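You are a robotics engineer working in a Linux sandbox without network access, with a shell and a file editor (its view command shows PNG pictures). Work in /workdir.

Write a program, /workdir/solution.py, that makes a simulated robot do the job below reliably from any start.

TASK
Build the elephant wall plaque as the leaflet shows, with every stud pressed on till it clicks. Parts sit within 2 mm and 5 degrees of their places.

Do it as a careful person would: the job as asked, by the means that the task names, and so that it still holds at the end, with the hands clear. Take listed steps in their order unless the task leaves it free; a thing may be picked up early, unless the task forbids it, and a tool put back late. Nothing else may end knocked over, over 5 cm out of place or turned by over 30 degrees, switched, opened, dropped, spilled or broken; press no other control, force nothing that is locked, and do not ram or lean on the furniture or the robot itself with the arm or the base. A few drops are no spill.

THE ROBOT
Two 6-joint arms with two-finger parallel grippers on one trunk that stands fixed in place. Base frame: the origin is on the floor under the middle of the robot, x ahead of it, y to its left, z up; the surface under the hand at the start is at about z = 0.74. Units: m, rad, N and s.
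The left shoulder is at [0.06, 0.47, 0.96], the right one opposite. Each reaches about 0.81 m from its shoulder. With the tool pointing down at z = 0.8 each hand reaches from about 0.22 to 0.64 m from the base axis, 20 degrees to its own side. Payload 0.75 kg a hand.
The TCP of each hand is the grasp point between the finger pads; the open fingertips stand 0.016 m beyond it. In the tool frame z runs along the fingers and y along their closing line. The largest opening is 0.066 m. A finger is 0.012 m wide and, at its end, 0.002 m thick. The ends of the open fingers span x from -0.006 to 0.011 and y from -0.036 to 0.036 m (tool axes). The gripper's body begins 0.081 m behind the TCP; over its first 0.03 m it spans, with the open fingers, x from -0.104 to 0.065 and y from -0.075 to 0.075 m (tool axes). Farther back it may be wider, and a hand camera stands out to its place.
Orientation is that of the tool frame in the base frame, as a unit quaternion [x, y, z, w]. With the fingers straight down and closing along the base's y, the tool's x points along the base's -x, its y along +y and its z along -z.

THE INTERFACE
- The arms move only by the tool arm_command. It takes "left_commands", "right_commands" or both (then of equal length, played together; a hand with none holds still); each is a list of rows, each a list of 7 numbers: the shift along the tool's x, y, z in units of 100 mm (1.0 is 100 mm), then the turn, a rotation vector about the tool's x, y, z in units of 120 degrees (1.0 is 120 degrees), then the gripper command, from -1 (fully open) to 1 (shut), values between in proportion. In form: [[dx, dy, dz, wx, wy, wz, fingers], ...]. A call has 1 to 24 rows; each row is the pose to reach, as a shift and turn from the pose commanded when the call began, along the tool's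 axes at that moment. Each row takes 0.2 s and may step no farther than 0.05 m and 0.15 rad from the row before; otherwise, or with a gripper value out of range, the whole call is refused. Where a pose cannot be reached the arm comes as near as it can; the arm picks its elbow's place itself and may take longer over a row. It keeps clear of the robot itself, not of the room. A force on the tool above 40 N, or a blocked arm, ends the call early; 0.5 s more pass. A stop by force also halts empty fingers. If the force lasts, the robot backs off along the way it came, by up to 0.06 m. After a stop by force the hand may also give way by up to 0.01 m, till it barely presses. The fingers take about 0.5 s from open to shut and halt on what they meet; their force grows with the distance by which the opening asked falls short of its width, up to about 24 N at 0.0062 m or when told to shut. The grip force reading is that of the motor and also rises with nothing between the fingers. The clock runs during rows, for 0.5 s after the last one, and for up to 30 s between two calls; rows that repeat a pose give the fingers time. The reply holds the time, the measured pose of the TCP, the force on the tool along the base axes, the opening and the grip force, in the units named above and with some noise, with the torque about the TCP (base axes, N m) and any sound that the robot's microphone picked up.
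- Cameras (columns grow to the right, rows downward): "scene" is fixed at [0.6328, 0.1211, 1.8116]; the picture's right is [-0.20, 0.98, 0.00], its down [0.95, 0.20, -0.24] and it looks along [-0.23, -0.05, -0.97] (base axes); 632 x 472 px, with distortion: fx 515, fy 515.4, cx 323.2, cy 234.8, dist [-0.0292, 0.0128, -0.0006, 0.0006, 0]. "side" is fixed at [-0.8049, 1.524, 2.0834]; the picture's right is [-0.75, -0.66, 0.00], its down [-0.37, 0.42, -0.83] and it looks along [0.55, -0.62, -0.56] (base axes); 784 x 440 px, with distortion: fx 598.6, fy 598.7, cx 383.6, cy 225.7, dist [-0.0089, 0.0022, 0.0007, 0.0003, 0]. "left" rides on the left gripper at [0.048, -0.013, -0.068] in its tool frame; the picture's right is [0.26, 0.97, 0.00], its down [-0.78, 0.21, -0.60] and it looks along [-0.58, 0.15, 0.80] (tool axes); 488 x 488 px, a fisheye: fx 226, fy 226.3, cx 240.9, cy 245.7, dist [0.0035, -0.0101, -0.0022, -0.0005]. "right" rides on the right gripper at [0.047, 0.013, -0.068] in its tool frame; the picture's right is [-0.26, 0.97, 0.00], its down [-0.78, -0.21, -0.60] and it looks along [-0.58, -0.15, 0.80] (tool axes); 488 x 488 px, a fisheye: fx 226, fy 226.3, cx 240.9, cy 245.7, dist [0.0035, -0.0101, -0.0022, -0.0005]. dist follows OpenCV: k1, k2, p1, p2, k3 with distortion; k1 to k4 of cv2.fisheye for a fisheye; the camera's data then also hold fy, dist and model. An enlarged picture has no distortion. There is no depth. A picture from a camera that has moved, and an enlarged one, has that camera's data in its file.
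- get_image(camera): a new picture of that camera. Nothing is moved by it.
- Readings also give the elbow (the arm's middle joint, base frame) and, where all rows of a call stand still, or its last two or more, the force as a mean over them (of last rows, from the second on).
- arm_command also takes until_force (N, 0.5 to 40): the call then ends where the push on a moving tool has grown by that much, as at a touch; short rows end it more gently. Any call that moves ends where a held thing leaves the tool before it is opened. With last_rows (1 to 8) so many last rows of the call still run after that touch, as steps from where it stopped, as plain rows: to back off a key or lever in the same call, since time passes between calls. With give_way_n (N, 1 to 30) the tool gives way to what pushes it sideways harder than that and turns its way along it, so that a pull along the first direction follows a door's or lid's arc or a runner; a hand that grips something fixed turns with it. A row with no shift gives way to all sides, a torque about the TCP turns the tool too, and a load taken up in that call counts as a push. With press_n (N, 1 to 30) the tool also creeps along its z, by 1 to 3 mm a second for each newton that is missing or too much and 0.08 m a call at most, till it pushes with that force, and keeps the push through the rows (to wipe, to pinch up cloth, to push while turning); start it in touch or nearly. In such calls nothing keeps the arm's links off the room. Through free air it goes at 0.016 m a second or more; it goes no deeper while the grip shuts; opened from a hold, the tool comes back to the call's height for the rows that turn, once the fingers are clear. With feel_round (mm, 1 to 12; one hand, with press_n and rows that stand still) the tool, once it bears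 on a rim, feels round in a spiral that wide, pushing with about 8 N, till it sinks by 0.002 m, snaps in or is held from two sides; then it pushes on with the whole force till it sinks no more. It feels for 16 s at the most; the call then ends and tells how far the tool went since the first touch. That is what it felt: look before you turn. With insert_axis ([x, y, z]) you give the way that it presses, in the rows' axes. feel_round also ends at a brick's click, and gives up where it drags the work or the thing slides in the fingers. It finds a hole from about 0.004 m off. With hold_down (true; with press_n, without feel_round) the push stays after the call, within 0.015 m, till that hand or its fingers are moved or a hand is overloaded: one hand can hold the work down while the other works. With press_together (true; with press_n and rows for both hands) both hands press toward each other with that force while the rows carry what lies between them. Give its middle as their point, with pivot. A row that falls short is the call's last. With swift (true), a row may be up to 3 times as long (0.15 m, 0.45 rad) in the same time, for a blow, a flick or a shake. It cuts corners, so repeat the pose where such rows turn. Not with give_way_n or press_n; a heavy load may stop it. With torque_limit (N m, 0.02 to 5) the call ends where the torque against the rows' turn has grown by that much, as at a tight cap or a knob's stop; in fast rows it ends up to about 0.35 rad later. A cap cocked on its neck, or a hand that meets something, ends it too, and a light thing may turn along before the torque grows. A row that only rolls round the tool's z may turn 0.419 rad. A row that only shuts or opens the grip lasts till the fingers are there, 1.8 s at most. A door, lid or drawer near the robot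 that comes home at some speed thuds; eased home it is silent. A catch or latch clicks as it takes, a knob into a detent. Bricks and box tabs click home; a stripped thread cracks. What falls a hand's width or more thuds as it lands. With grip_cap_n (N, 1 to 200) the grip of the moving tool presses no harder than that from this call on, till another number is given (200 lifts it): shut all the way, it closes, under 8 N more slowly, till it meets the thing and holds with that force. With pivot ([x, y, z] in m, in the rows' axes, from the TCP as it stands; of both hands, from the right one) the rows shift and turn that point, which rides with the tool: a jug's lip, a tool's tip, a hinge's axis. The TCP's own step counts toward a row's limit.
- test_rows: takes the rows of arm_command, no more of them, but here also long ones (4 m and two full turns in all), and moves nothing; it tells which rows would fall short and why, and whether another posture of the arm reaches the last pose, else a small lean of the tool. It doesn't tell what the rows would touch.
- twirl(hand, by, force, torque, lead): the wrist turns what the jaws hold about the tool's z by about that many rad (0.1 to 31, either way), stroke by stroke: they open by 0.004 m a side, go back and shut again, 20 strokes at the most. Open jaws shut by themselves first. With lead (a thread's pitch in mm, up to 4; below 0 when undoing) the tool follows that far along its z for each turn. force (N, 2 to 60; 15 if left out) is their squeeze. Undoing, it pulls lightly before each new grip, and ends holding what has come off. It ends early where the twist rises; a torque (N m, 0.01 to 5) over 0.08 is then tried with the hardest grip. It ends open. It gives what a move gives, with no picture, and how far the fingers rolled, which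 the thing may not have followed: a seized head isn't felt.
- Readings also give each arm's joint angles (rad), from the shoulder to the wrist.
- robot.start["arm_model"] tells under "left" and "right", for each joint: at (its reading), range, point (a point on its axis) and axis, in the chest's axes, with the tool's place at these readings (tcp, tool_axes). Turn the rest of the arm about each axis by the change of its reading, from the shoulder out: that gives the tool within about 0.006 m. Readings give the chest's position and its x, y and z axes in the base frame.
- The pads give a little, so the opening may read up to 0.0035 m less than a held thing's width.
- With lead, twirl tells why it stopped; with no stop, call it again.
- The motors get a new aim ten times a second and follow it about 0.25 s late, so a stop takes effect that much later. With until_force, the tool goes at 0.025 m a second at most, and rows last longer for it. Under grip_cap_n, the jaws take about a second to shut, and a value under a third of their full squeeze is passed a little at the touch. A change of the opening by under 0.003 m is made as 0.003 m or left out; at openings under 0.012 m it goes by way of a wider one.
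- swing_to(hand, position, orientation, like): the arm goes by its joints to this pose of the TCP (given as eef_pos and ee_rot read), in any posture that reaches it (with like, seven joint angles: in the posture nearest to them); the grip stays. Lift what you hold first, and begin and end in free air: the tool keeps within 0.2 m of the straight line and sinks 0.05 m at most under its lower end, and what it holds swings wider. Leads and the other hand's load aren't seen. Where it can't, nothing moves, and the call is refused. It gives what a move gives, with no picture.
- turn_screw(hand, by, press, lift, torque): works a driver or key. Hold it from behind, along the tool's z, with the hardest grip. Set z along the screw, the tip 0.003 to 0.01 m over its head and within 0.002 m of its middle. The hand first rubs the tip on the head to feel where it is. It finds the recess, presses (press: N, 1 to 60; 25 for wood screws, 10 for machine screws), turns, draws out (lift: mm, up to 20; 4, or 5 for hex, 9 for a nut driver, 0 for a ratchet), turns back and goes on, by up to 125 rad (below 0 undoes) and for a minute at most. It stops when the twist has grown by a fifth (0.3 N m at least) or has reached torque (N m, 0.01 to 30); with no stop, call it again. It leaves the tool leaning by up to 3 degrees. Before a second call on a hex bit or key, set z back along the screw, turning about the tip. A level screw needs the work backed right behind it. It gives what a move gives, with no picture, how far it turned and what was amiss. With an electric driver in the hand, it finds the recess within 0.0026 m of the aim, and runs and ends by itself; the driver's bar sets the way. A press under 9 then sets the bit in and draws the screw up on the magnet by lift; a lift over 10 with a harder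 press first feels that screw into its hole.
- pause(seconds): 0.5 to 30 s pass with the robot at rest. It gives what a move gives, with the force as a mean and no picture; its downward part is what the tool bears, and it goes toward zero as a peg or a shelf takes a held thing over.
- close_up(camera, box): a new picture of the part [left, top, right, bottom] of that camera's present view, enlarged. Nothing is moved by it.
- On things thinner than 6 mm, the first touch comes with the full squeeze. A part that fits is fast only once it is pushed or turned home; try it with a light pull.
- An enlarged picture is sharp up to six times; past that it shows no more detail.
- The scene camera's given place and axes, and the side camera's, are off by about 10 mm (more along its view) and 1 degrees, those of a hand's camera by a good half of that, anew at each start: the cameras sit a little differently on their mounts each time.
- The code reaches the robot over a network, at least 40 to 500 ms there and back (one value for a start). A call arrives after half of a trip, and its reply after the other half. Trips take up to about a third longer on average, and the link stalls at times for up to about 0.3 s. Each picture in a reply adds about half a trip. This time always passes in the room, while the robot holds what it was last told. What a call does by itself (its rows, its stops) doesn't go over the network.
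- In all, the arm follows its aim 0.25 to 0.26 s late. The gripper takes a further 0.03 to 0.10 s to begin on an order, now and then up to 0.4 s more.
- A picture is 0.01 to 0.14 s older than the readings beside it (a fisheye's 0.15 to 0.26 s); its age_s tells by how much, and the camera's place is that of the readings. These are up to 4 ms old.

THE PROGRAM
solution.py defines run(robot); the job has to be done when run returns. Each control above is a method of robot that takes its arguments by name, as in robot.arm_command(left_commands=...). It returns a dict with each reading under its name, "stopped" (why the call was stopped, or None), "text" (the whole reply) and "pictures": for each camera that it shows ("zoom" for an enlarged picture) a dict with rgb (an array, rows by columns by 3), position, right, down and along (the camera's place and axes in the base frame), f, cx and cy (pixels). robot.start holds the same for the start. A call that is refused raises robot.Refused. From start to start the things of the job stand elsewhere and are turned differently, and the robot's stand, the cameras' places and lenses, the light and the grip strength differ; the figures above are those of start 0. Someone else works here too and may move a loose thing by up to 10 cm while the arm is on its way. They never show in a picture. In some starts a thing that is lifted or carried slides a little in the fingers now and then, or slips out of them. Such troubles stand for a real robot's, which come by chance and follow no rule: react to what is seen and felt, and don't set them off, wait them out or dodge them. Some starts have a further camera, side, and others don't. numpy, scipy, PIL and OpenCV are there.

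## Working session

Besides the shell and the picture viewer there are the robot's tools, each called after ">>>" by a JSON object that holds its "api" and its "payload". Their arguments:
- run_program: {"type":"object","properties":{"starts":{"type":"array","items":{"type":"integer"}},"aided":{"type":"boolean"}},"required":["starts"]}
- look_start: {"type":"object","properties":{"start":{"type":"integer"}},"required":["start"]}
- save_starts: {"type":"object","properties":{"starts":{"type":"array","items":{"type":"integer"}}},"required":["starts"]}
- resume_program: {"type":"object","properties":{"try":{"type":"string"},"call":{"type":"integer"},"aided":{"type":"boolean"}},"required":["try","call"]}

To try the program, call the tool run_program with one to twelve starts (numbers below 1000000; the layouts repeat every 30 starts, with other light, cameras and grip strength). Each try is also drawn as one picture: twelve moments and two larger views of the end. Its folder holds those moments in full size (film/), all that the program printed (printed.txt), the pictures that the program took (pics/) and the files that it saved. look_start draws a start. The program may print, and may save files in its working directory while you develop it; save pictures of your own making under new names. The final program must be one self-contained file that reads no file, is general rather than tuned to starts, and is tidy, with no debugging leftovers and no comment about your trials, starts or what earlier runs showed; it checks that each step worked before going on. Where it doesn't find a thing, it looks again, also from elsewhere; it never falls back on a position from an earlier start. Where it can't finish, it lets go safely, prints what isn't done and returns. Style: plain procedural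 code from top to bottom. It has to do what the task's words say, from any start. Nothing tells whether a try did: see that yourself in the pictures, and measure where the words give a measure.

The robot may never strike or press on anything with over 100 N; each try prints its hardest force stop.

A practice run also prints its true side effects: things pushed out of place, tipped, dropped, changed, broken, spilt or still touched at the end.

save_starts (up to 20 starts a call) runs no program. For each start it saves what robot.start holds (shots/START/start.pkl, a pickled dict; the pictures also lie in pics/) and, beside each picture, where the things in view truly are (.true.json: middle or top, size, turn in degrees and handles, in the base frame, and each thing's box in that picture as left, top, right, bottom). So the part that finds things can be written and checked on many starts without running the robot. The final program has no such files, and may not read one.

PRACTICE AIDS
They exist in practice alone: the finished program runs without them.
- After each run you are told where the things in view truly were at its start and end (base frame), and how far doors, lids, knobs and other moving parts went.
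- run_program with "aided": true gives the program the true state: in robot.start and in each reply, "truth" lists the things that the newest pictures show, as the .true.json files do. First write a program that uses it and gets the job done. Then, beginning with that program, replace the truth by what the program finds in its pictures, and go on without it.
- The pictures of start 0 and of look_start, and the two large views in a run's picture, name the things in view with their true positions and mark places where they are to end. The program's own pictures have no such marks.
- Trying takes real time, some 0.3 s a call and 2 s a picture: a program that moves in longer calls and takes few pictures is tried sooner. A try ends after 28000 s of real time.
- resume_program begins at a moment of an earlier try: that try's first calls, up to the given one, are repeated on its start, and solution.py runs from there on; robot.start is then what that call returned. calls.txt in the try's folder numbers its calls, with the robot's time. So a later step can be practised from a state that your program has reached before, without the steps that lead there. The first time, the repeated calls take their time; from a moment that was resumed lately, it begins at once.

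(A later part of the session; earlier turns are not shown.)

```bash
cd /workdir && cat src/s0_head.py src/s1_models.py src/s6_plan.py src/s9_run.py
```

```text
"""Builds the elephant wall plaque: ten flat parts go over the pins, then ten studs are pressed on.

Lengths are in mm and poses are 4 x 4 matrices.  Every thing has its own frame on its top face, z up.
The hand cameras measure each thing by its printed marks, and the hand is steered by what they see.
"""
import cv2
import numpy as np
from numpy.lib.stride_tricks import sliding_window_view
from numpy.linalg import inv, norm
from scipy.optimize import least_squares
from scipy.spatial.transform import Rotation


# ---------------------------------------------------------------- small geometry

def pose(rotation=np.eye(3), place=(0, 0, 0)):
    result = np.eye(4)
    result[:3, :3], result[:3, 3] = rotation, place
    return result


def twist(v):
    """The pose of a shift v[:3] and a rotation vector v[3:]."""
    return pose(Rotation.from_rotvec(v[3:6]).as_matrix(), v[:3])


def untwist(T):
    return np.r_[T[:3, 3], Rotation.from_matrix(T[:3, :3]).as_rotvec()]


def flat(x=0, y=0, z=0, yaw=0):
    return twist(np.array([x, y, z, 0, 0, yaw], float))


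def yaw_of(T):
    return np.arctan2(T[1, 0], T[0, 0])


def carry(T, points):
    return np.asarray(points, float) @ T[:3, :3].T + T[:3, 3]


def raised(T, height):
    return flat(z=height) @ T


def lifted(points, z=0.0):
    points = np.asarray(points, float)
    return np.concatenate([points, np.full(points.shape[:-1] + (1,), z)], -1)


def polygon(text):
    return np.array(text.replace(",", " ").split(), float).reshape(-1, 2)


def circle(centre, radius, count=32):
    angles = np.arange(count) * 2 * np.pi / count
    return np.add(centre, radius * np.c_[np.cos(angles), np.sin(angles)])


def box(x0, y0, x1, y1):
    return np.array([[x0, y0], [x1, y0], [x1, y1], [x0, y1]], float)


def depth_in(shape, point):
    """How far a point lies inside a polygon, seen from above."""
    return cv2.pointPolygonTest(shape[:, :2].astype(np.float32), (float(point[0]), float(point[1])), True)


def walk(shape, step, first=0.5):
    """Points evenly spread round a closed polygon, with the normals there."""
    edges = np.roll(shape, -1, 0) - shape
    lengths = norm(edges, axis=1)
    ends = np.cumsum(lengths)
    count = max(4, round(ends[-1] / step))
    at = (np.arange(count) + first) * ends[-1] / count
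    k = np.searchsorted(ends, at)
    along = edges[k] / lengths[k, None]
    return shape[k] + along * (at - ends[k] + lengths[k])[:, None], along[:, ::-1] * [1, -1]


# ---------------------------------------------------------------- the kit

# The dark line that is printed just inside the edge of each part, and the other marks on the top faces.
BODY = polygon("""
    -86.9,17.4 -85.9,19.9 -84.3,21.7 -83,22.4 -79.7,23.6 -74.7,24.2 -64.8,24.4 -58.3,25 -34.5,28.2 -21,29.6
    -18.7,28.7 25.2,28.6 27.5,30 34.5,29.2 41.3,27.8 46.6,26.2 53.1,23.5 59.5,19.4 68.6,14.5 73.4,11.3 76,8.8
    78.2,5.6 80.8,-0.6 87.3,-22.7 87,-28 83.2,-24.3 77.8,-6.5 74.9,2.1 72,6.5 68.9,8.8 67.5,8.2 68.2,4.3
    68.9,-1.5 69,-6.3 67.6,-18.3 64.3,-15.7 61.3,-14 58,-12.9 53.5,-12.8 49,-14.3 45.5,-16.8 43,-20 41.3,-24.6
    33.3,-24.6 31.3,-20.6 28.6,-17.7 25,-15.7 20.1,-14.6 16.4,-15 11.5,-17.1 8.1,-20.3 5.6,-24.9 -8.3,-25.1
    -10.8,-20.4 -13.9,-17.2 -19,-14.9 -23.4,-14.6 -27.3,-15.5 -30.9,-17.4 -33.9,-20.4 -36.4,-25.6 -46,-25.6
    -48.6,-20.5 -52.4,-16.9 -58.5,-14.5 -62.6,-14.7 -65.6,-15.5 -69,-17.5 -72.2,-20.6 -77.6,-17.4 -81.3,-14.3
    -83.7,-10.6 -85.3,-6.9 -86.6,-0.7 -87.4,13.8""")
LEG = polygon("""
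    -10.8,27.7 -9.7,31.1 -7.8,33.6 -5.1,35.7 -1.7,36.8 1.6,36.8 5.1,35.7 7.8,33.6 9.6,31.3 10.8,27.9 10.9,24.3
    9.9,-13 10.9,-36 -13.9,-36 -13.9,-31.2 -10,-24.2 -8.9,-8.3 -10.9,25.7""")
TRUNK = polygon("""
    -40.5,27 -36.5,34.4 -32.6,38.4 -29.5,39.8 -25.2,39.4 -21,37.2 -18.1,34.6 -15.4,31.2 -13.4,27.7 -12.2,23.7
    -11.2,9.6 -9.7,-4.9 -8.8,-8.9 -6.1,-13.5 -3.3,-16.6 0.4,-19 6.2,-14.6 13.5,-7 20.4,3.7 23.4,6.7 27.4,8.3
    30.5,8.5 34.4,7.5 37.4,5.1 39.3,2.6 40.4,-1.7 39.7,-6.5 33.9,-18 30.4,-24 25.8,-29.8 20.7,-33.7 14.7,-36.9
    9.4,-38.9 3.3,-39.9 -3.4,-39.2 -9.5,-36.2 -14.4,-32.2 -18.3,-27.6 -20.9,-23.7 -23.4,-18.5 -25,-12.7
    -25.6,-6.6 -25.8,12.1 -25.2,21.8 -25.8,24.8 -28.5,28.7 -33.3,23.9 -35.4,22.7 -37.6,22.7 -39.8,24.3""")
HOWDAH = polygon("""
    -21.9,-25.4 -21.9,-3.1 -24.4,-1.1 -23.7,2 -21.3,5.6 -18.6,8.6 -15.2,11.8 -9.4,16.2 -3.1,19.2 -3.4,22.5
    -2.4,24.1 0,25.1 2.4,24.1 3.4,22.5 3.1,19.2 9.4,16.2 15.2,11.8 18.6,8.6 21.3,5.6 23.7,2 24.4,-1.1 21.9,-3.1
    21.9,-25.4""")
HOWDAH_DOTS = polygon("""
    -19.2,-3.5 -19.2,-12.3 -19.2,-16.8 -19.2,-21.3 -16.1,-22.6 -11.6,-22.6 -7.2,-22.6 -2.8,-22.6 1.7,-22.6
    6.1,-22.6 10.6,-22.6 15,-22.6 19.3,-22.4 19.3,-18 19.2,-13.5 19.2,-4.6 20.6,-0.6 19.9,2.8 17,6.3 13.8,9.3
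    10.4,12.2 6.7,14.5 2.6,16.4 -1.6,17 -5.6,15.1 -9.4,12.8 -12.9,10.1 -16.2,7.1 -19.2,3.8 -21.5,0.1""")
HEAD = polygon("""
    -28.4,6.6 -27.4,12.3 -26.5,16 -24.6,20.1 -22.8,22.3 -20.9,24 -17.4,26.2 -13.5,27.6 -8.9,28.8 -1.4,29.2
    7,28.1 12.1,26.2 16,24.1 18.9,21.4 22.1,17.2 24.1,13.7 25.8,9.7 27.4,4.7 28.1,0.8 28.5,-4.4 28.2,-9.8
    27.1,-14.7 25.5,-18.3 22.8,-21.1 18.9,-23.5 14.6,-25.3 10.1,-26.7 2.3,-28.6 -3.4,-29.1 -9.3,-28.9
    -13.1,-27.7 -16,-25.9 -18.9,-23.2 -22.4,-18.3 -25.6,-12 -27.4,-5.9 -28.5,1.4""")
TUSK = polygon("""
    -23.6,-15.1 -22.6,-14.6 -11.6,-18.8 -2.4,-19.4 -1,-20.5 -1,-22.5 -2.1,-24.7 -4,-25.9 -7.5,-25.9 -12.2,-24.8
    -14.9,-23.5 -19.6,-19.7""")
CAP = polygon("""
    -23.6,20.8 -15.6,24.8 -5.9,28.1 1.8,28.5 4.6,27.9 6.4,26.4 5.9,25 3,22.8 -0.3,21 -4.9,19.3 -12.3,18.6
    -21.7,19.2""")
CLOTH = polygon("""
    -29.7,-17.3 -27.2,18.7 -26.3,20.1 -24.6,20.9 24.6,20.9 26.3,20.1 27.2,18.7 29.7,-17.3 29.4,-19.2 28.1,-20.6
    26.2,-21 -26.2,-21 -28.1,-20.6 -29.4,-19.2""")
CLOTH_BAND = polygon("-27.4,-18.7 -24.9,18.6 24.9,18.6 27.4,-18.7")
CLOTH_FLOWER = polygon("""
    0,16 -1.9,15.4 -3.8,13.5 -6.2,13 -7.6,11.9 -8.3,10 -7.7,6.9 -8.3,4.4 -7.9,2.6 -6.9,1.3 -3.7,0.3 -2.3,-1.2
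    0,-2.2 2.3,-1.2 3.7,0.3 6.9,1.3 7.9,2.6 8.3,4.4 7.7,6.9 8.3,10 7.6,11.9 6.2,13 3.8,13.5 1.9,15.4""")
EAR = polygon("""
    -18.8,6.3 -18.5,10.6 -18,13.6 -16.6,17.1 -15,19.9 -12.2,23.1 -9.5,25.2 -6.1,26.4 -3.5,26.5 -0.4,26.3
    4.4,25.2 7.3,24.1 9.8,22.7 12.5,20.1 15,16.8 17,12.5 18.4,7.5 18.8,2.6 18.2,-2.6 16.1,-10.3 14.1,-14.8
    11.6,-18.1 8.1,-21.9 3.2,-25.5 0.1,-26.5 -2.6,-26.2 -5.4,-24.5 -8.5,-21.7 -11.9,-17.7 -14,-14.2 -15.5,-11.3
    -16.8,-7.6 -18.3,-1.3""")
EAR_LINE = polygon("""
    -16,6.2 -15.7,10 -15.2,13.1 -13.6,16.8 -12.1,19 -10.1,21.2 -7,23.2 -5.3,23.5 0,23.3 5,21.9 8.3,20.1
    10.6,17.8 12.5,15.4 15.1,9.5 15.7,6.4 16,2.5 15.2,-2.5 14.1,-7.1 11.5,-13.4 9.5,-16.4 6.7,-19.1 3.3,-21.9
    1.4,-23 0,-23.5 -1.8,-23.3 -3.8,-22 -6.3,-19.8 -10.2,-15.4 -13.1,-9.5 -14.3,-6.1 -15.4,-1.3""")
PETAL = polygon("0,6 1.4,6.7 3.6,8.7 5.1,12.7 4.4,14 2.7,15.7 0,17 -2.7,15.7 -4.4,14 -5.1,12.7 -3.6,8.7 -1.4,6.7")

ORANGE, RED, YELLOW, PINK = (175, 87, 45), (145, 50, 43), (185, 147, 30), (165, 69, 93)
WHITE, INK, TEAL, GREEN, WOOD = (195, 195, 195), (45, 28, 22), (45, 110, 105), (42, 97, 58), (135, 110, 78)
BRASS, BLACK = (150, 112, 42), (30, 30, 30)
THICK = 10.0        # of every flat part
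RIM = 0.9           # from the dark line to the edge


def part(colour, line, holes, bore, marks=()):
    """A mark is (colour, polygon, width of its stroke or 0 if it is filled)."""
    marks = list(marks) + [(INK, line, 0.55)] + [(INK, circle(hole, bore), 0) for hole in holes]
    points, outward = walk(line if cv2.contourArea(line.astype(np.float32), True) > 0 else line[::-1], 2.0)
    edge = points + RIM * outward
    return {"colour": colour, "line": line, "holes": np.array(holes), "marks": marks, "step": 1.0, "grain": 0.05,
            "edge": edge, "thick": THICK, "rims": np.array([lifted(edge), lifted(edge, -THICK)]),
            "outward": lifted(outward)}


def overturned(model):
    """A part that lies on its face: only the edges and the holes show in its bare wood."""
    holes, bore = model["holes"] * [-1, 1], circle((0, 0), 1, 16)
    edge, outward = walk(model["edge"][::-1] * [-1, 1], 2.0)
    rims = np.array([lifted(edge), lifted(edge, -THICK)])
    return {"colour": WOOD, "edge": edge, "thick": THICK, "holes": holes, "rims": rims, "outward": lifted(outward),
            "sites": np.vstack(list(rims) + [lifted(hole + 3.3 * bore) for hole in holes]),
            "normals": lifted(np.vstack([outward] * 2 + [bore] * len(holes))), "leans": np.radians([-35])}


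def upright(model):
    """A narrow part that stands on its long edge: from above it is a bar."""
    height, length = np.ptp(model["edge"], axis=0) - 3
    edge, outward = walk(box(-THICK, -length, THICK, length) / 2, 2.0)
    rims = np.array([lifted(edge), np.c_[edge, -height * np.abs(outward[:, 1])]])
    return {"colour": model["colour"], "edge": edge, "thick": height, "holes": np.zeros((1, 2)), "rims": rims,
            "outward": lifted(outward), "sites": rims[0], "normals": lifted(outward), "leans": [0], "hold": 14,
            "pinches": [((0, along), angle, THICK, 0) for along in range(-21, 22, 7) for angle in (0, np.pi)]}


def stud(colour, radius, thick, bevel, inlay=0):
    """A round stud with a bevelled top, which may bear a disc of another colour."""
    round_ = circle((0, 0), 1, 48)
    rims = np.array([lifted(round_ * r, z) for r, z in ((radius - bevel, 0), (radius, -bevel), (radius, -thick))])
    outward, rings = lifted(round_), list(rims)
    if inlay:
        rings.append(lifted(round_ * inlay))
        rims = np.concatenate([rims, np.tile(rings[-1], (3, 1, 1))], 1)
        outward = np.vstack([outward, -outward])
    return {"colour": colour, "edge": round_ * radius, "thick": thick, "rims": rims, "outward": outward,
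            "sites": np.vstack(rings), "normals": np.tile(lifted(round_), (len(rings), 1)),
            "holes": np.zeros((1, 2)), "radius": radius, "inlay": inlay}


def plaque():
    corners = ((140, 96), (-140, 96), (-140, -96), (140, -96))
    band = np.vstack([circle(corner, 4)[np.arange(8 * k, 8 * k + 9) % 32] for k, corner in enumerate(corners)])
    dots, across = walk(np.roll(band, -9, 0), 7.0227, first=0.931)
    marks = [(RED, band, 3.3), (GREEN, box(-70.2, -91.3, 136, -89.1), 0)]
    for centre in ((118, 74), (-118, -74)):
        shapes = [(TEAL, carry(flat(*centre, 0, k * np.pi / 4), lifted(PETAL))[:, :2]) for k in range(8)]
        for colour, shape in shapes + [(YELLOW, circle(centre, 5))]:
            marks += [(colour, shape, 0), (INK, shape, 0.45)]
    return {"colour": WHITE, "around": WOOD, "line": box(-148, -104, 148, 104), "marks": marks, "step": 3.0,
            "edge": box(-148, -104, 148, 104), "grain": 0.1, "dots": (dots, across[:, ::-1] * [1, -1])}


KIT = {
    "plaque": plaque(),
    "body": part(ORANGE, BODY, [(-74.23, 17.13), (-73.24, -2.83), (-16.32, -0.94), (21.64, -1.01)], 3.3,
                 [(INK, circle((86.4, -28.6), 5.2), 0)]),
    "leg": part(ORANGE, LEG, [(0, 26), (0, -18)], 3.3),
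    "trunk": part(ORANGE, TRUNK, [(-16.38, -12.28), (29.57, -0.36)], 3.3),
    "howdah": part(RED, HOWDAH, [(0, -0.5), (0, -17.5)], 3.25,
                   [(YELLOW, circle(dot, 0.85), 0) for dot in HOWDAH_DOTS]
                   + [(YELLOW, box(-21.6, -10.2, 21.6, -8.65), 0)]),
    "head": part(ORANGE, HEAD, [(-13.45, 9.22), (16.54, 7.22), (17.56, -12.73)], 3.43,
                 [(RED, CAP, 0), (WHITE, TUSK, 0), (INK, TUSK, 0.5),
                  (WHITE, circle((-13.5, 9.2), 8.5), 0), (INK, circle((-13.5, 9.2), 8.5), 0.5)]),
    "cloth": part(YELLOW, CLOTH, [(-19, -7), (19, -7)], 3.37,
                  [(RED, CLOTH_BAND, 2.0), (GREEN, CLOTH_FLOWER, 0), (YELLOW, circle((0, 6.93), 3.8), 0),
                   (RED, circle((0, 6.93), 2.6), 0)]),
    "ear": part(PINK, EAR, [(-5.08, 10.38), (-4.1, -9.6)], 3.5, [(WHITE, EAR_LINE, 0.5)]),
    "yellow stud": stud(YELLOW, 10.0, 10.7, 1.22, 3.45),
    "mirror stud": stud(BRASS, 8.03, 10.7, 1.22, 5.76),
    "black stud": stud(BLACK, 6.5, 10.7, 1.22),
    "pin": stud(WOOD, 2.95, 17, 1.0),
}
OVER, UP = "overturned ", "upright "
KIT.update({OVER + kind: overturned(model) for kind, model in KIT.items() if "marks" in model and "holes" in model})
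KIT[UP + "leg"] = upright(KIT["leg"])

# The plaque's pins: x, y and height.
PINS = {
    "trunk": (-114, 14, 16.6), "eye": (-68, 26, 26.8), "upper neck": (-38, 24, 37), "lower neck": (-37, 4, 29.4),
    "front back": (20, 6, 26.8), "rear back": (58, 6, 26.8), "roof": (39, 64, 16.6), "seat": (39, 47, 9),
    "hip 1": (-24, -22, 9), "hip 2": (14, -22, 9), "hip 3": (56, -22, 9), "hip 4": (92, -20, 9),
    "foot 1": (-30.88, -65.46, 16.6), "foot 2": (12.46, -65.97, 16.6),
    "foot 3": (57.54, -65.97, 16.6), "foot 4": (99.64, -63.33, 16.6),
}
LAYER = 10.1

# The leaflet's steps in their order: the kind of thing, the layers below it and the pins for its holes.
STEPS = (
    [("body", 0, ["upper neck", "lower neck", "front back", "rear back"])]
    + [("leg", 0, [f"hip {k}", f"foot {k}"]) for k in (1, 2, 3, 4)]
    + [("howdah", 0, ["roof", "seat"]), ("trunk", 0, ["trunk", "eye"])]
    + [("cloth", 1, ["front back", "rear back"]), ("head", 1, ["eye", "upper neck", "lower neck"])]
    + [("ear", 2, ["upper neck", "lower neck"])]
    + [("yellow stud", 1, [f"foot {k}"]) for k in (1, 2, 3, 4)]
    + [("mirror stud", 1, ["trunk"]), ("mirror stud", 3, ["upper neck"]), ("mirror stud", 1, ["roof"])]
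    + [("mirror stud", 2, ["front back"]), ("mirror stud", 2, ["rear back"]), ("black stud", 2, ["eye"])]
)


def place_of(kind, layers, pins):
    """The pose on the plaque that puts a thing's holes over these pins."""
    holes, spots = KIT[kind]["holes"] @ [1, 1j], np.array([PINS[pin][:2] for pin in pins]) @ [1, 1j]
    yaw = np.angle(np.vdot(holes - holes.mean(), spots - spots.mean()))
    middle = spots.mean() - holes.mean() * np.exp(1j * yaw)
    return flat(middle.real, middle.imag, layers * LAYER + KIT[kind]["thick"] + 0.5 * ("radius" in KIT[kind]), yaw)


# ---------------------------------------------------------------- choosing a hand and a grip

LEANS = np.radians([-25, -17, -9, 0, 9, 17, 24, 30])
BULK = lifted(box(-104, -45, 65, 45), -81)      # the corners of the gripper's body, in the tool frame
HULL = np.array([(x, side * y, z) for x, y, z in ((-3, 42, 8), (-90, 8, -113), (28, 28, -91)) for side in (1, -1)])
STAND = np.array([200, 880])                    # the robot keeps the hull ahead of this x or above this z


def pinches(model):
    """Pairs of opposite sides to close on: the middle, the closing line's angle, the width and a cost if unsure."""
    if "radius" in model:
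        return [(np.zeros(2), angle, 2 * model["radius"], 0) for angle in np.radians(np.arange(0, 360, 15))]
    (edge, outward), found = walk(model["edge"], 1.0), {}
    outward = np.roll(outward, 1, 0) + outward + np.roll(outward, -1, 0)
    outward /= norm(outward, axis=1)[:, None]
    spans = edge[None] - edge[:, None]
    widths = norm(spans, axis=-1) + 1e-9
    square = np.minimum((spans * outward[None]).sum(-1), -(spans * outward[:, None]).sum(-1)) / widths
    for i, j in np.argwhere((square > 0.975) & (widths > 12) & (widths < 60)):
        middle, angle, half = (edge[i] + edge[j]) / 2, np.arctan2(*spans[i, j][::-1]), widths[i, j] / 2
        along, across = carry(inv(flat(*middle, 0, angle)), lifted(edge))[:, :2].T
        if np.abs(along[(np.abs(across) < 8) & (np.abs(along) < half + 10)]).max() < half + 1:
            touching = [((np.abs(along - side) < 0.7) & (np.abs(across) < 5)).sum() for side in (half, -half)]
            unsure = sum(3 / min(count, 8) for count in touching) - 0.75 + 60 * (1 - square[i, j])
            key = (round(angle / 0.3), *np.round(middle / 8))
            if key not in found or unsure < found[key][3]:
                found[key] = (middle, angle, 2 * half, unsure)
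    return list(found.values())


def grasps(kind):
    """The tool's poses in a thing's frame, with their widths and costs.

    The fingertips stay above its foot, and near its holes, where a rubbing pin can't tip it."""
    model = KIT[kind]
    if "grasps" not in model:
        found = []
        hold = model.get("hold", model["thick"])
        for middle, angle, width, unsure in model.get("pinches") or pinches(model):
            lever = (middle - model["holes"].mean(0)) @ [np.sin(angle), -np.cos(angle)]
            for lean in model.get("leans", LEANS):
                T = leaning((0, 0, 0), angle - np.pi / 2, lean)
                tip = np.r_[middle + 2.5 * T[:2, 2], 2.3 + 6.5 * abs(np.sin(lean)) - hold]
                cost = (lean / (0.27 if lean > 0 else 0.5)) ** 2 + (lever / 14) ** 2 + unsure + max(0, width - 54) / 4
                found.append((pose(T[:3, :3], tip - T[:3, :3] @ TIP), width, cost))
        model["grasps"] = [np.array(column) for column in zip(*found)]
    return model["grasps"]


def obstacles(but):
    """Points on the upper edges of all that stands on the table, except one thing."""
    pins = [lifted(circle((x, y), 3, 6), z) for x, y, height in PINS.values() for z in np.arange(height, 0, -7)]
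    plaque = carry(WORK["plaque"], np.vstack(pins + [lifted(walk(KIT["plaque"]["line"], 5)[0])]))
    return np.vstack([plaque] + [outline_of(thing)[::2] for thing in WORK["loose"] + fitted() if thing is not but])


def elbow_room(poses, widths, points):
    """For each pose of the tool, how far a finger could move outward before the hand touched one of the points."""
    points, back = points[norm(points - poses[:, :3, 3].mean(0), axis=1) < 190], inv(poses).astype(np.float32)
    x, y, z = np.moveaxis(back[:, :3, :3] @ points.T.astype(np.float32) + back[:, :3, 3:], 1, 0)
    up, half = float(TIP[2]) - z, widths[:, None].astype(np.float32) / 2
    beside = (up > -0.8) & (x > -8.5 - 0.15 * up) & (x < 11 + 0.32 * up) & (np.abs(y) > half - 1)
    room = np.where(beside, np.abs(y) - half - 1.5 - 0.4 * up, 30)
    by_body = (z < -74) & (x > -110) & (x < 70) & (np.abs(y) < 80)
    by_camera = (z < -52) & (x > 15) & (x < 80) & (np.abs(y) < 50)
    return np.where(by_body | by_camera, -1, room).min(1, initial=30)


def reach_costs(arm, poses, weight, margin=1):
    """How hard each pose is for an arm: far out, near a joint's limit or the robot's stand, or past the work."""
    out = poses[:, :3, :3] @ WRIST + poses[:, :3, 3] - arm["true"]["points"][1]
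    length = np.maximum(norm(out, axis=1), norm(out + [0, 0, 55 * margin], axis=1))
    forearm, _, bend = wrist_bends(arm["true"], poses)
    x, y, z = np.einsum("nji,nj->in", poses[:, :3, :3], forearm)
    roll = np.abs(np.arctan2(y, -x))
    shoulder = upper_arm(out) + arm["true"]["at"][1] - arm["told"]["at"][1]
    hull, bulk = (np.einsum("nij,mj->nmi", poses[:, :3, :3], points) + poses[:, None, :3, 3] for points in (HULL, BULK))
    q = posture(arm["true"], drawn_in(arm["true"], leaning(poses[:, :3, 3].mean(0))))
    told = carry(forward(arm["told"], q)[0] @ inv(forward(arm["true"], q)[0]), hull)
    clear = (np.minimum(hull, told)[..., ::2] - STAND).max(2).min(1)
    far = np.maximum(carry(WORK["plaque"], lifted(KIT["plaque"]["line"]))[:, 0].max() - 25, poses[:, 0, 3] + 10)
    past = (bulk[..., 0] - 0.3 * (bulk[..., 2] - WORK["plaque"][2, 3])).max(1) - far
    cost = (weight * (np.maximum(length - 490, 0) / 46) ** 2 + (np.maximum(past, 0) / 15) ** 2
            + (np.maximum(28 - clear, 0) / 6) ** 2 + np.maximum(roll - 2.5, 0) * 3)
    within_reach = ((length < STRETCH + 5 * (1 - margin)) & (roll < 2.98 - 0.18 * margin) & (bend > BEND + 0.1 * margin)
                    & (shoulder < arm["told"]["range"][1, 1] - 0.02 * margin) & (clear > -8)
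                    & (np.arccos(z.clip(-1, 1)) < arm["told"]["range"][4, 1] - 0.1 * (1 + margin))
                    & (bulk[..., 2].min(1) > WORK["plaque"][2, 3]))
    return np.where(within_reach, cost, np.inf)


def grasp_costs(arm, kind, T, points, weight):
    """The cost of each grasp of a thing that lies at T."""
    poses, widths, _ = grasps(kind)
    costs = reach_costs(arm, T @ poses, weight)
    near = np.isfinite(costs)
    if near.any():
        room = elbow_room(T @ poses[near], widths[near], points)
        costs[near] += np.where(room > 2.5, (np.maximum(10 - room, 0) / 3) ** 2, np.inf)
    return costs


def resting_places(kind, points):
    """Poses on the plaque, or on its first layer of parts, where a thing can be laid down for another grip."""
    model, places = KIT[kind], []
    heights = np.full((400, 400), -9, np.float32)
    for shape, place in [(KIT["plaque"]["line"], flat())] + [(KIT[other]["edge"], at) for other, at in WORK["fitted"]]:
        cv2.fillPoly(heights, [np.round(carry(place, lifted(shape))[:, :2]).astype(np.int32) + 200], place[2, 3])
    for x, y, z in sorted(carry(inv(WORK["plaque"]), points).tolist(), key=lambda point: point[2]):
        if z > heights[tuple(np.clip([round(y) + 200, round(x) + 200], 0, 399))] + 2:
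            cv2.circle(heights, (round(x) + 200, round(y) + 200), 1, z, -1)
    middle = model["edge"].mean(0)
    ground = lifted(np.vstack([(model["edge"][::2] - middle) * share + middle for share in (1, 0.7, 0.35)]))
    for level in (0, THICK):
        free = cv2.distanceTransform((heights < level + 1).astype(np.uint8), cv2.DIST_L2, 3)
        firm = cv2.erode((heights > level - 1).astype(np.uint8), np.ones((5, 5)))
        for x in np.linspace(-132, 132, 19):
            for y in np.linspace(-88, 88, 13):
                for yaw in np.radians(np.arange(0, 360, 30) if "marks" in model else [0]):
                    place = flat(x, y, level + model["thick"], yaw)
                    spots = tuple(np.clip(carry(place, ground)[:, 1::-1].T + 200, 0, 399).astype(int))
                    borne = firm[spots] > 0
                    if (borne.mean() > (0.5 if "marks" in model else 0.97) and free[spots].min() > 7
                            and norm(ground[borne, :2].mean(0) - middle) < 4):
                        places.append(place)
    return places


def turns_of(kind, place):
    """The poses that are as good as this one: a stud may be turned any way."""
    return [place @ flat(yaw=yaw) for yaw in np.radians([0] if "marks" in KIT[kind] else np.arange(0, 360, 15))]


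def cheapest_end(arm, kind, place, points, weight):
    """For each grasp, the least cost of holding a thing at a place on the plaque."""
    costs = grasp_costs(arm, kind, WORK["plaque"] @ place, points, weight)
    if "radius" in KIT[kind]:
        costs = np.tile(costs.reshape(-1, len(LEANS)).min(0), len(costs) // len(LEANS))
    return costs


def taking_costs(arm, thing, points):
    """The cost of each way to pick up a loose thing."""
    kind = thing["kind"]
    return (grasps(kind)[2] + grasp_costs(arm, kind, thing["T"], points, 0.3) + thing.get("rim", 0)
            + SHUNNED.get((kind, arm["hand"]), 0))


def plan(thing, place):
    """The best first leg of a thing's way: cost, arm, grasp, and the place on the plaque where that leg ends."""
    kind, points = thing["kind"], obstacles(thing)
    own = grasps(kind)[2]
    take = {hand: taking_costs(arm, thing, points) for hand, arm in ARMS.items()}
    give = {hand: cheapest_end(arm, kind, place, points, 1) for hand, arm in ARMS.items()}
    options = [(take[hand] + give[hand], hand, place) for hand in ARMS]
    if min(costs.min() for costs, _, _ in options) > 5:
        rests = resting_places(kind, points)
        shoulders = [arm["true"]["points"][1] for arm in ARMS.values()]
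        rests.sort(key=lambda rest: norm((WORK["plaque"] @ rest)[:3, 3] - shoulders, axis=1).max())
        for rest in rests[:60] + rests[60::len(rests) // 40 + 1]:
            there = {hand: cheapest_end(arm, kind, rest, points, 0.3) for hand, arm in ARMS.items()}
            second = min((own + there[hand] + give[hand]).min() for hand in ARMS)
            options += [(take[hand] + there[hand] + second + 3, hand, rest) for hand in ARMS]
    costs, hand, end = min(options, key=lambda option: option[0].min())
    return costs.min(), ARMS[hand], costs.argmin(), end


# ---------------------------------------------------------------- the job

def get_ready(robot):
    """Finds the plaque, learns the arms' errors on it and finds the things in the trays."""
    left, right = ARMS.values()
    WORK["plaque"] = find_plaque(robot)
    calibrate(robot, left)
    survey(robot, left, (200, 340, 480))
    for _ in range(3):      # the arms agree only if the plaque has stayed put meanwhile
        calibrate(robot, right)
        before = WORK["plaque"]
        refind_plaque(robot, left)
        dbg("agree", gap(before, WORK["plaque"])[:3])  #D
        if norm(gap(before, WORK["plaque"])[:2]) < 6:
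            break
    survey(robot, right, (200, 340, 480))


def build(robot):
    """Works through the leaflet.  Stops at a step that fails in all its tries."""
    for kind, layers, pins in STEPS[len(WORK["fitted"]):]:
        snapshot()  #D
        troubled = False
        for _ in range(14):
            try:
                if troubled:
                    clear_up(robot)
                    troubled = False
                if advance(robot, kind, place_of(kind, layers, pins), pins):
                    break
            except (RuntimeError, robot.Refused) as trouble:
                print(f"Trying again: {trouble}.")
                dbg("TROUBLE", trouble)  #D
                troubled = True
        else:
            return


def run(robot):
    set_up(robot)
    try:
        get_ready(robot)
        build(robot)
    except (RuntimeError, robot.Refused) as trouble:
        print(f"Giving up: {trouble}.")
    for _ in range(5):
        try:
            clear_up(robot)
            for arm in ARMS.values():
                park(robot, arm)
            break
        except (RuntimeError, robot.Refused) as trouble:
            print(f"The hands aren't drawn back yet: {trouble}.")
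    missing = [kind for kind, _, _ in STEPS[len(WORK["fitted"]):]]
    print("Not fitted: " + ", ".join(missing) + "." if missing else "The plaque is built.")
```

```bash
cd /workdir && sed -n 385,440p runs/056_start133/dbg.txt | cut -c1-200; cat runs/056_start133/printed.txt | head -30
```

```text
[962] lined up [-1.4 -0.2 13.8  0.1  0.2  0.2]
[971] sink s477 12.6/1.4/2 9.4/2.0/2 9.4/2.8/3 9.2/3.4/3 7.0/1.1/1 5.5/0.2/0 4.9/0.5/2 4.6/1.1/3 2.8/0.3/3 0.5/0.6/3
[975] plaque 690 0.68 [-0. -0. -0. -0.  0.  0.] sd [0.1  0.09 0.09]
[976] measure mirror stud outline 77 0.80 [ 0.   0.3  1.2  0.4 -0.  -0. ] lines 155 0.99 [0.  0.4 1.1 0.2 0.  0. ]
[976] CHECK mirror stud [1.08] [0.4]
[976] push on -0.7 lean 9
[979] sink s484 14.0/0.4/4 6.3/0.6/4 1.5/1.0/5
[982] HEARD snap
[982] press 0.5(0.2,-0.2)11N 1.0(-0.2,-0.3)13N 1.8(-0.4,0.4)15N
[985] PLAN mirror stud right 4.0 -9.0 [132.  -88.   10.7   0.    0.    0. ] at [ 0. -4.] 90
[990] measure mirror stud outline 94 0.98 [-2.3 -0.7  1.2  0.4 -0.2  0. ] lines 156 0.97 [-2.1 -0.4  2.3 -0.  -0.  -0. ]
[993] measure mirror stud outline 95 0.99 [-0.1  0.2 -0.5  0.5 -0.2  0. ] lines 159 0.99 [ 0.   0.5  0.2 -0.  -0.  -0. ]
[1000] TIME 1089 cpu 77 mem 310
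[1000] sink s453 15.9/0.8/3 11.2/2.1/4 9.2/3.4/1 8.2/3.0/3 8.9/1.8/1 8.5/1.0/3 6.1/1.4/3 0.6/0.9/4
[1001] picked mirror stud left 0.6 width 15.4/16.1
[1002] STOPPED stopped in row 5 (right hand): the held thing left the tool; the commanded pose is now the measured one
[1002] TROUBLE the right arm didn't get to its goal (stopped in row 5 (right hand): the held thing left the tool; the commanded pose is now the measured one)
[1024] look round [ 515.16 -274.43  754.47] mir0.70 mir0.70 bla0.46
[1024] PLAN mirror stud right 4.1 -17.0 [132.  -88.   10.7   0.    0.    0. ] at [-5.  0.] -0
[1029] measure mirror stud outline 81 0.84 [-0.7 -1.4  2.4 -0.   0.1  0. ] lines 153 0.97 [-0.8 -1.4  2.2  0.1  0.2  0. ]
[1032] measure mirror stud outline 89 0.93 [ 0.2 -0.   0.2 -0.1  0.  -0. ] lines 155 0.98 [ 0.2 -0.   0.2  0.  -0.  -0. ]
[1035] sink s485 17.4/1.8/3 13.2/1.3/3 5.4/0.1/3 -2.0/1.3/3
[1036] picked mirror stud left -2.0 width 15.4/16.1
[1039] measure mirror stud outline 66 0.69 [-0.6 -0.2  1.   5.6  6.8  0. ] lines 155 0.99 [-0.6 -0.4  1.8  1.7 -0.2 -0. ]
[1043] plaque 431 0.82 [-1.   0.1 -0.3  0.1 -0.  -0.1] sd [0.08 0.09 0.39]
[1044] measure mirror stud outline 70 0.73 [-0.3  0.1 -0.8 -0.6 -0.3  0. ] lines 151 0.96 [-0.1  0.1 -0.4 -0.2  0.  -0. ]
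[1048] sink s504 14.7/1.9/2 5.4/4.2/4 4.6/2.0/3 -0.1/2.1/3
[1050] TIME 1129 cpu 80 mem 310
[1051] PLAN mirror stud left 0.8 -25.0 final at [ 7. -2.] 165
[1055] measure mirror stud outline 96 1.00 [ 0.1  0.4 -0.5 -0.1  0.   0. ] lines 143 0.99 [ 0.1  0.4 -0.4 -0.  -0.   0. ]
[1058] measure mirror stud outline 90 0.94 [-0.1 -0.2 -0.   0.3 -0.2  0. ] lines 143 0.99 [-0.2 -0.2  0.   0.1  0.  -0. ]
[1062] sink s493 15.0/3.5/4 11.5/1.5/3 11.6/1.3/4 7.0/1.3/3 0.0/2.8/3
[1063] picked mirror stud left 0.0 width 17.1/16.1
[1066] measure mirror stud outline 20 0.21 [ 2.2 -0.   2.2 -3.9  0.7 -0. ] lines 132 0.95 [  1.7   0.4   6.1 -25.4   3.   -0. ]
[1068] plaque 575 0.57 [-0.   0.4  0.   0.2  0.2 -0.1] sd [0.12 0.09 0.11]
[1068] shifted 577 0.57 [-0.   0.4  0.1  0.2  0.2 -0.1]
[1069] measure mirror stud outline 67 0.70 [ 0.3  0.4 -1.2 -1.1  1.3 -0. ] lines 131 0.95 [ 0.  -0.1 -0.3 -0.1  0.2 -0. ]
[1069] overhang 6.2
[1069] TROUBLE the mirror stud sits too badly in the fingers
[1073] plaque 506 0.49 [ 1.4 -0.9  0.  -0.2 -0.2  0.1] sd [0.1  0.08 0.13]
[1073] shifted 507 0.49 [ 1.4 -0.9  0.1 -0.2 -0.2  0.1]
[1074] measure mirror stud outline 70 0.73 [-1.4 -0.4 -4.3 17.7 -2.2  0.1] lines 143 0.90 [-1.3 -0.5 -4.2 20.8 -0.5 -0. ]
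[1081] sink s464 13.9/1.9/2 8.1/2.7/4 5.0/2.8/2 4.8/2.6/2 3.7/1.0/1 2.4/1.2/4 0.8/1.2/7
[1086] PLAN mirror stud left 0.8 -25.0 final at [ 0. -7.] 90
[1089] measure mirror stud outline 82 0.85 [ 0.8 -0.3  0.3 -0.1 -0.  -0. ] lines 144 0.99 [ 0.8 -0.3  0.2 -0.   0.   0. ]
[1092] measure mirror stud outline 83 0.86 [ 0.  -0.   0.1 -0.1 -0.1  0. ] lines 144 1.00 [ 0.  -0.   0.2 -0.   0.   0. ]
[1099] sink s371 17.2/3.5/4 13.7/5.5/3 12.5/2.9/2 10.7/0.6/1 8.4/0.7/3 5.2/0.7/4 0.8/0.8/3 -0.6/0.4/4
[1100] TIME 1174 cpu 84 mem 310
[1100] picked mirror stud left -0.6 width 15.1/16.1
[1103] measure mirror stud outline 84 0.88 [-0.1  1.   0.3 -1.9 -3.3 -0. ] lines 142 0.99 [-0.1  1.   0.4  0.7 -0.1  0. ]
[1105] plaque 538 0.53 [-0.8  0.5  0.1  0.1  0.1  0.1] sd [0.14 0.07 0.12]
[1105] shifted 538 0.53 [-0.8  0.5  0.1  0.1  0.1  0.1]
[1106] measure mirror stud outline 70 0.73 [-0.2  0.1  0.3 -1.6 -3.5  0. ] lines 133 0.89 [-0.1  0.  -0.1 -0.3 -0.2  0. ]
[1106] overhang 0.0
[1108] plaque 468 0.48 [-0.1 -0.3 -0.2 -0.   0.  -0. ] sd [0.11 0.06 0.11]
[1109] measure mirror stud outline 76 0.79 [-0.1 -0.1  0.5 -0.8 -0.9 -0. ] lines 128 0.87 [ 0.  -0.1 -0.1  0.4 -0.6  0. ]
Trying again: the fingers don't get down beside the trunk.
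Trying again: the right arm didn't get to its goal (stopped in row 5 (right hand): the held thing left the tool; the commanded pose is now the measured one).
Trying again: the mirror stud sits too badly in the fingers.
Trying again: no mirror stud is to be seen.
Trying again: no mirror stud is to be seen.
Trying again: no mirror stud is to be seen.
Trying again: no mirror stud is to be seen.
Trying again: no mirror stud is to be seen.
Trying again: no mirror stud is to be seen.
Trying again: no mirror stud is to be seen.
Trying again: no mirror stud is to be seen.
Trying again: no mirror stud is to be seen.
Trying again: no mirror stud is to be seen.
Trying again: no mirror stud is to be seen.
Trying again: no mirror stud is to be seen.
Trying again: no mirror stud is to be seen.
Trying again: no mirror stud is to be seen.
Not fitted: mirror stud, black stud.
```

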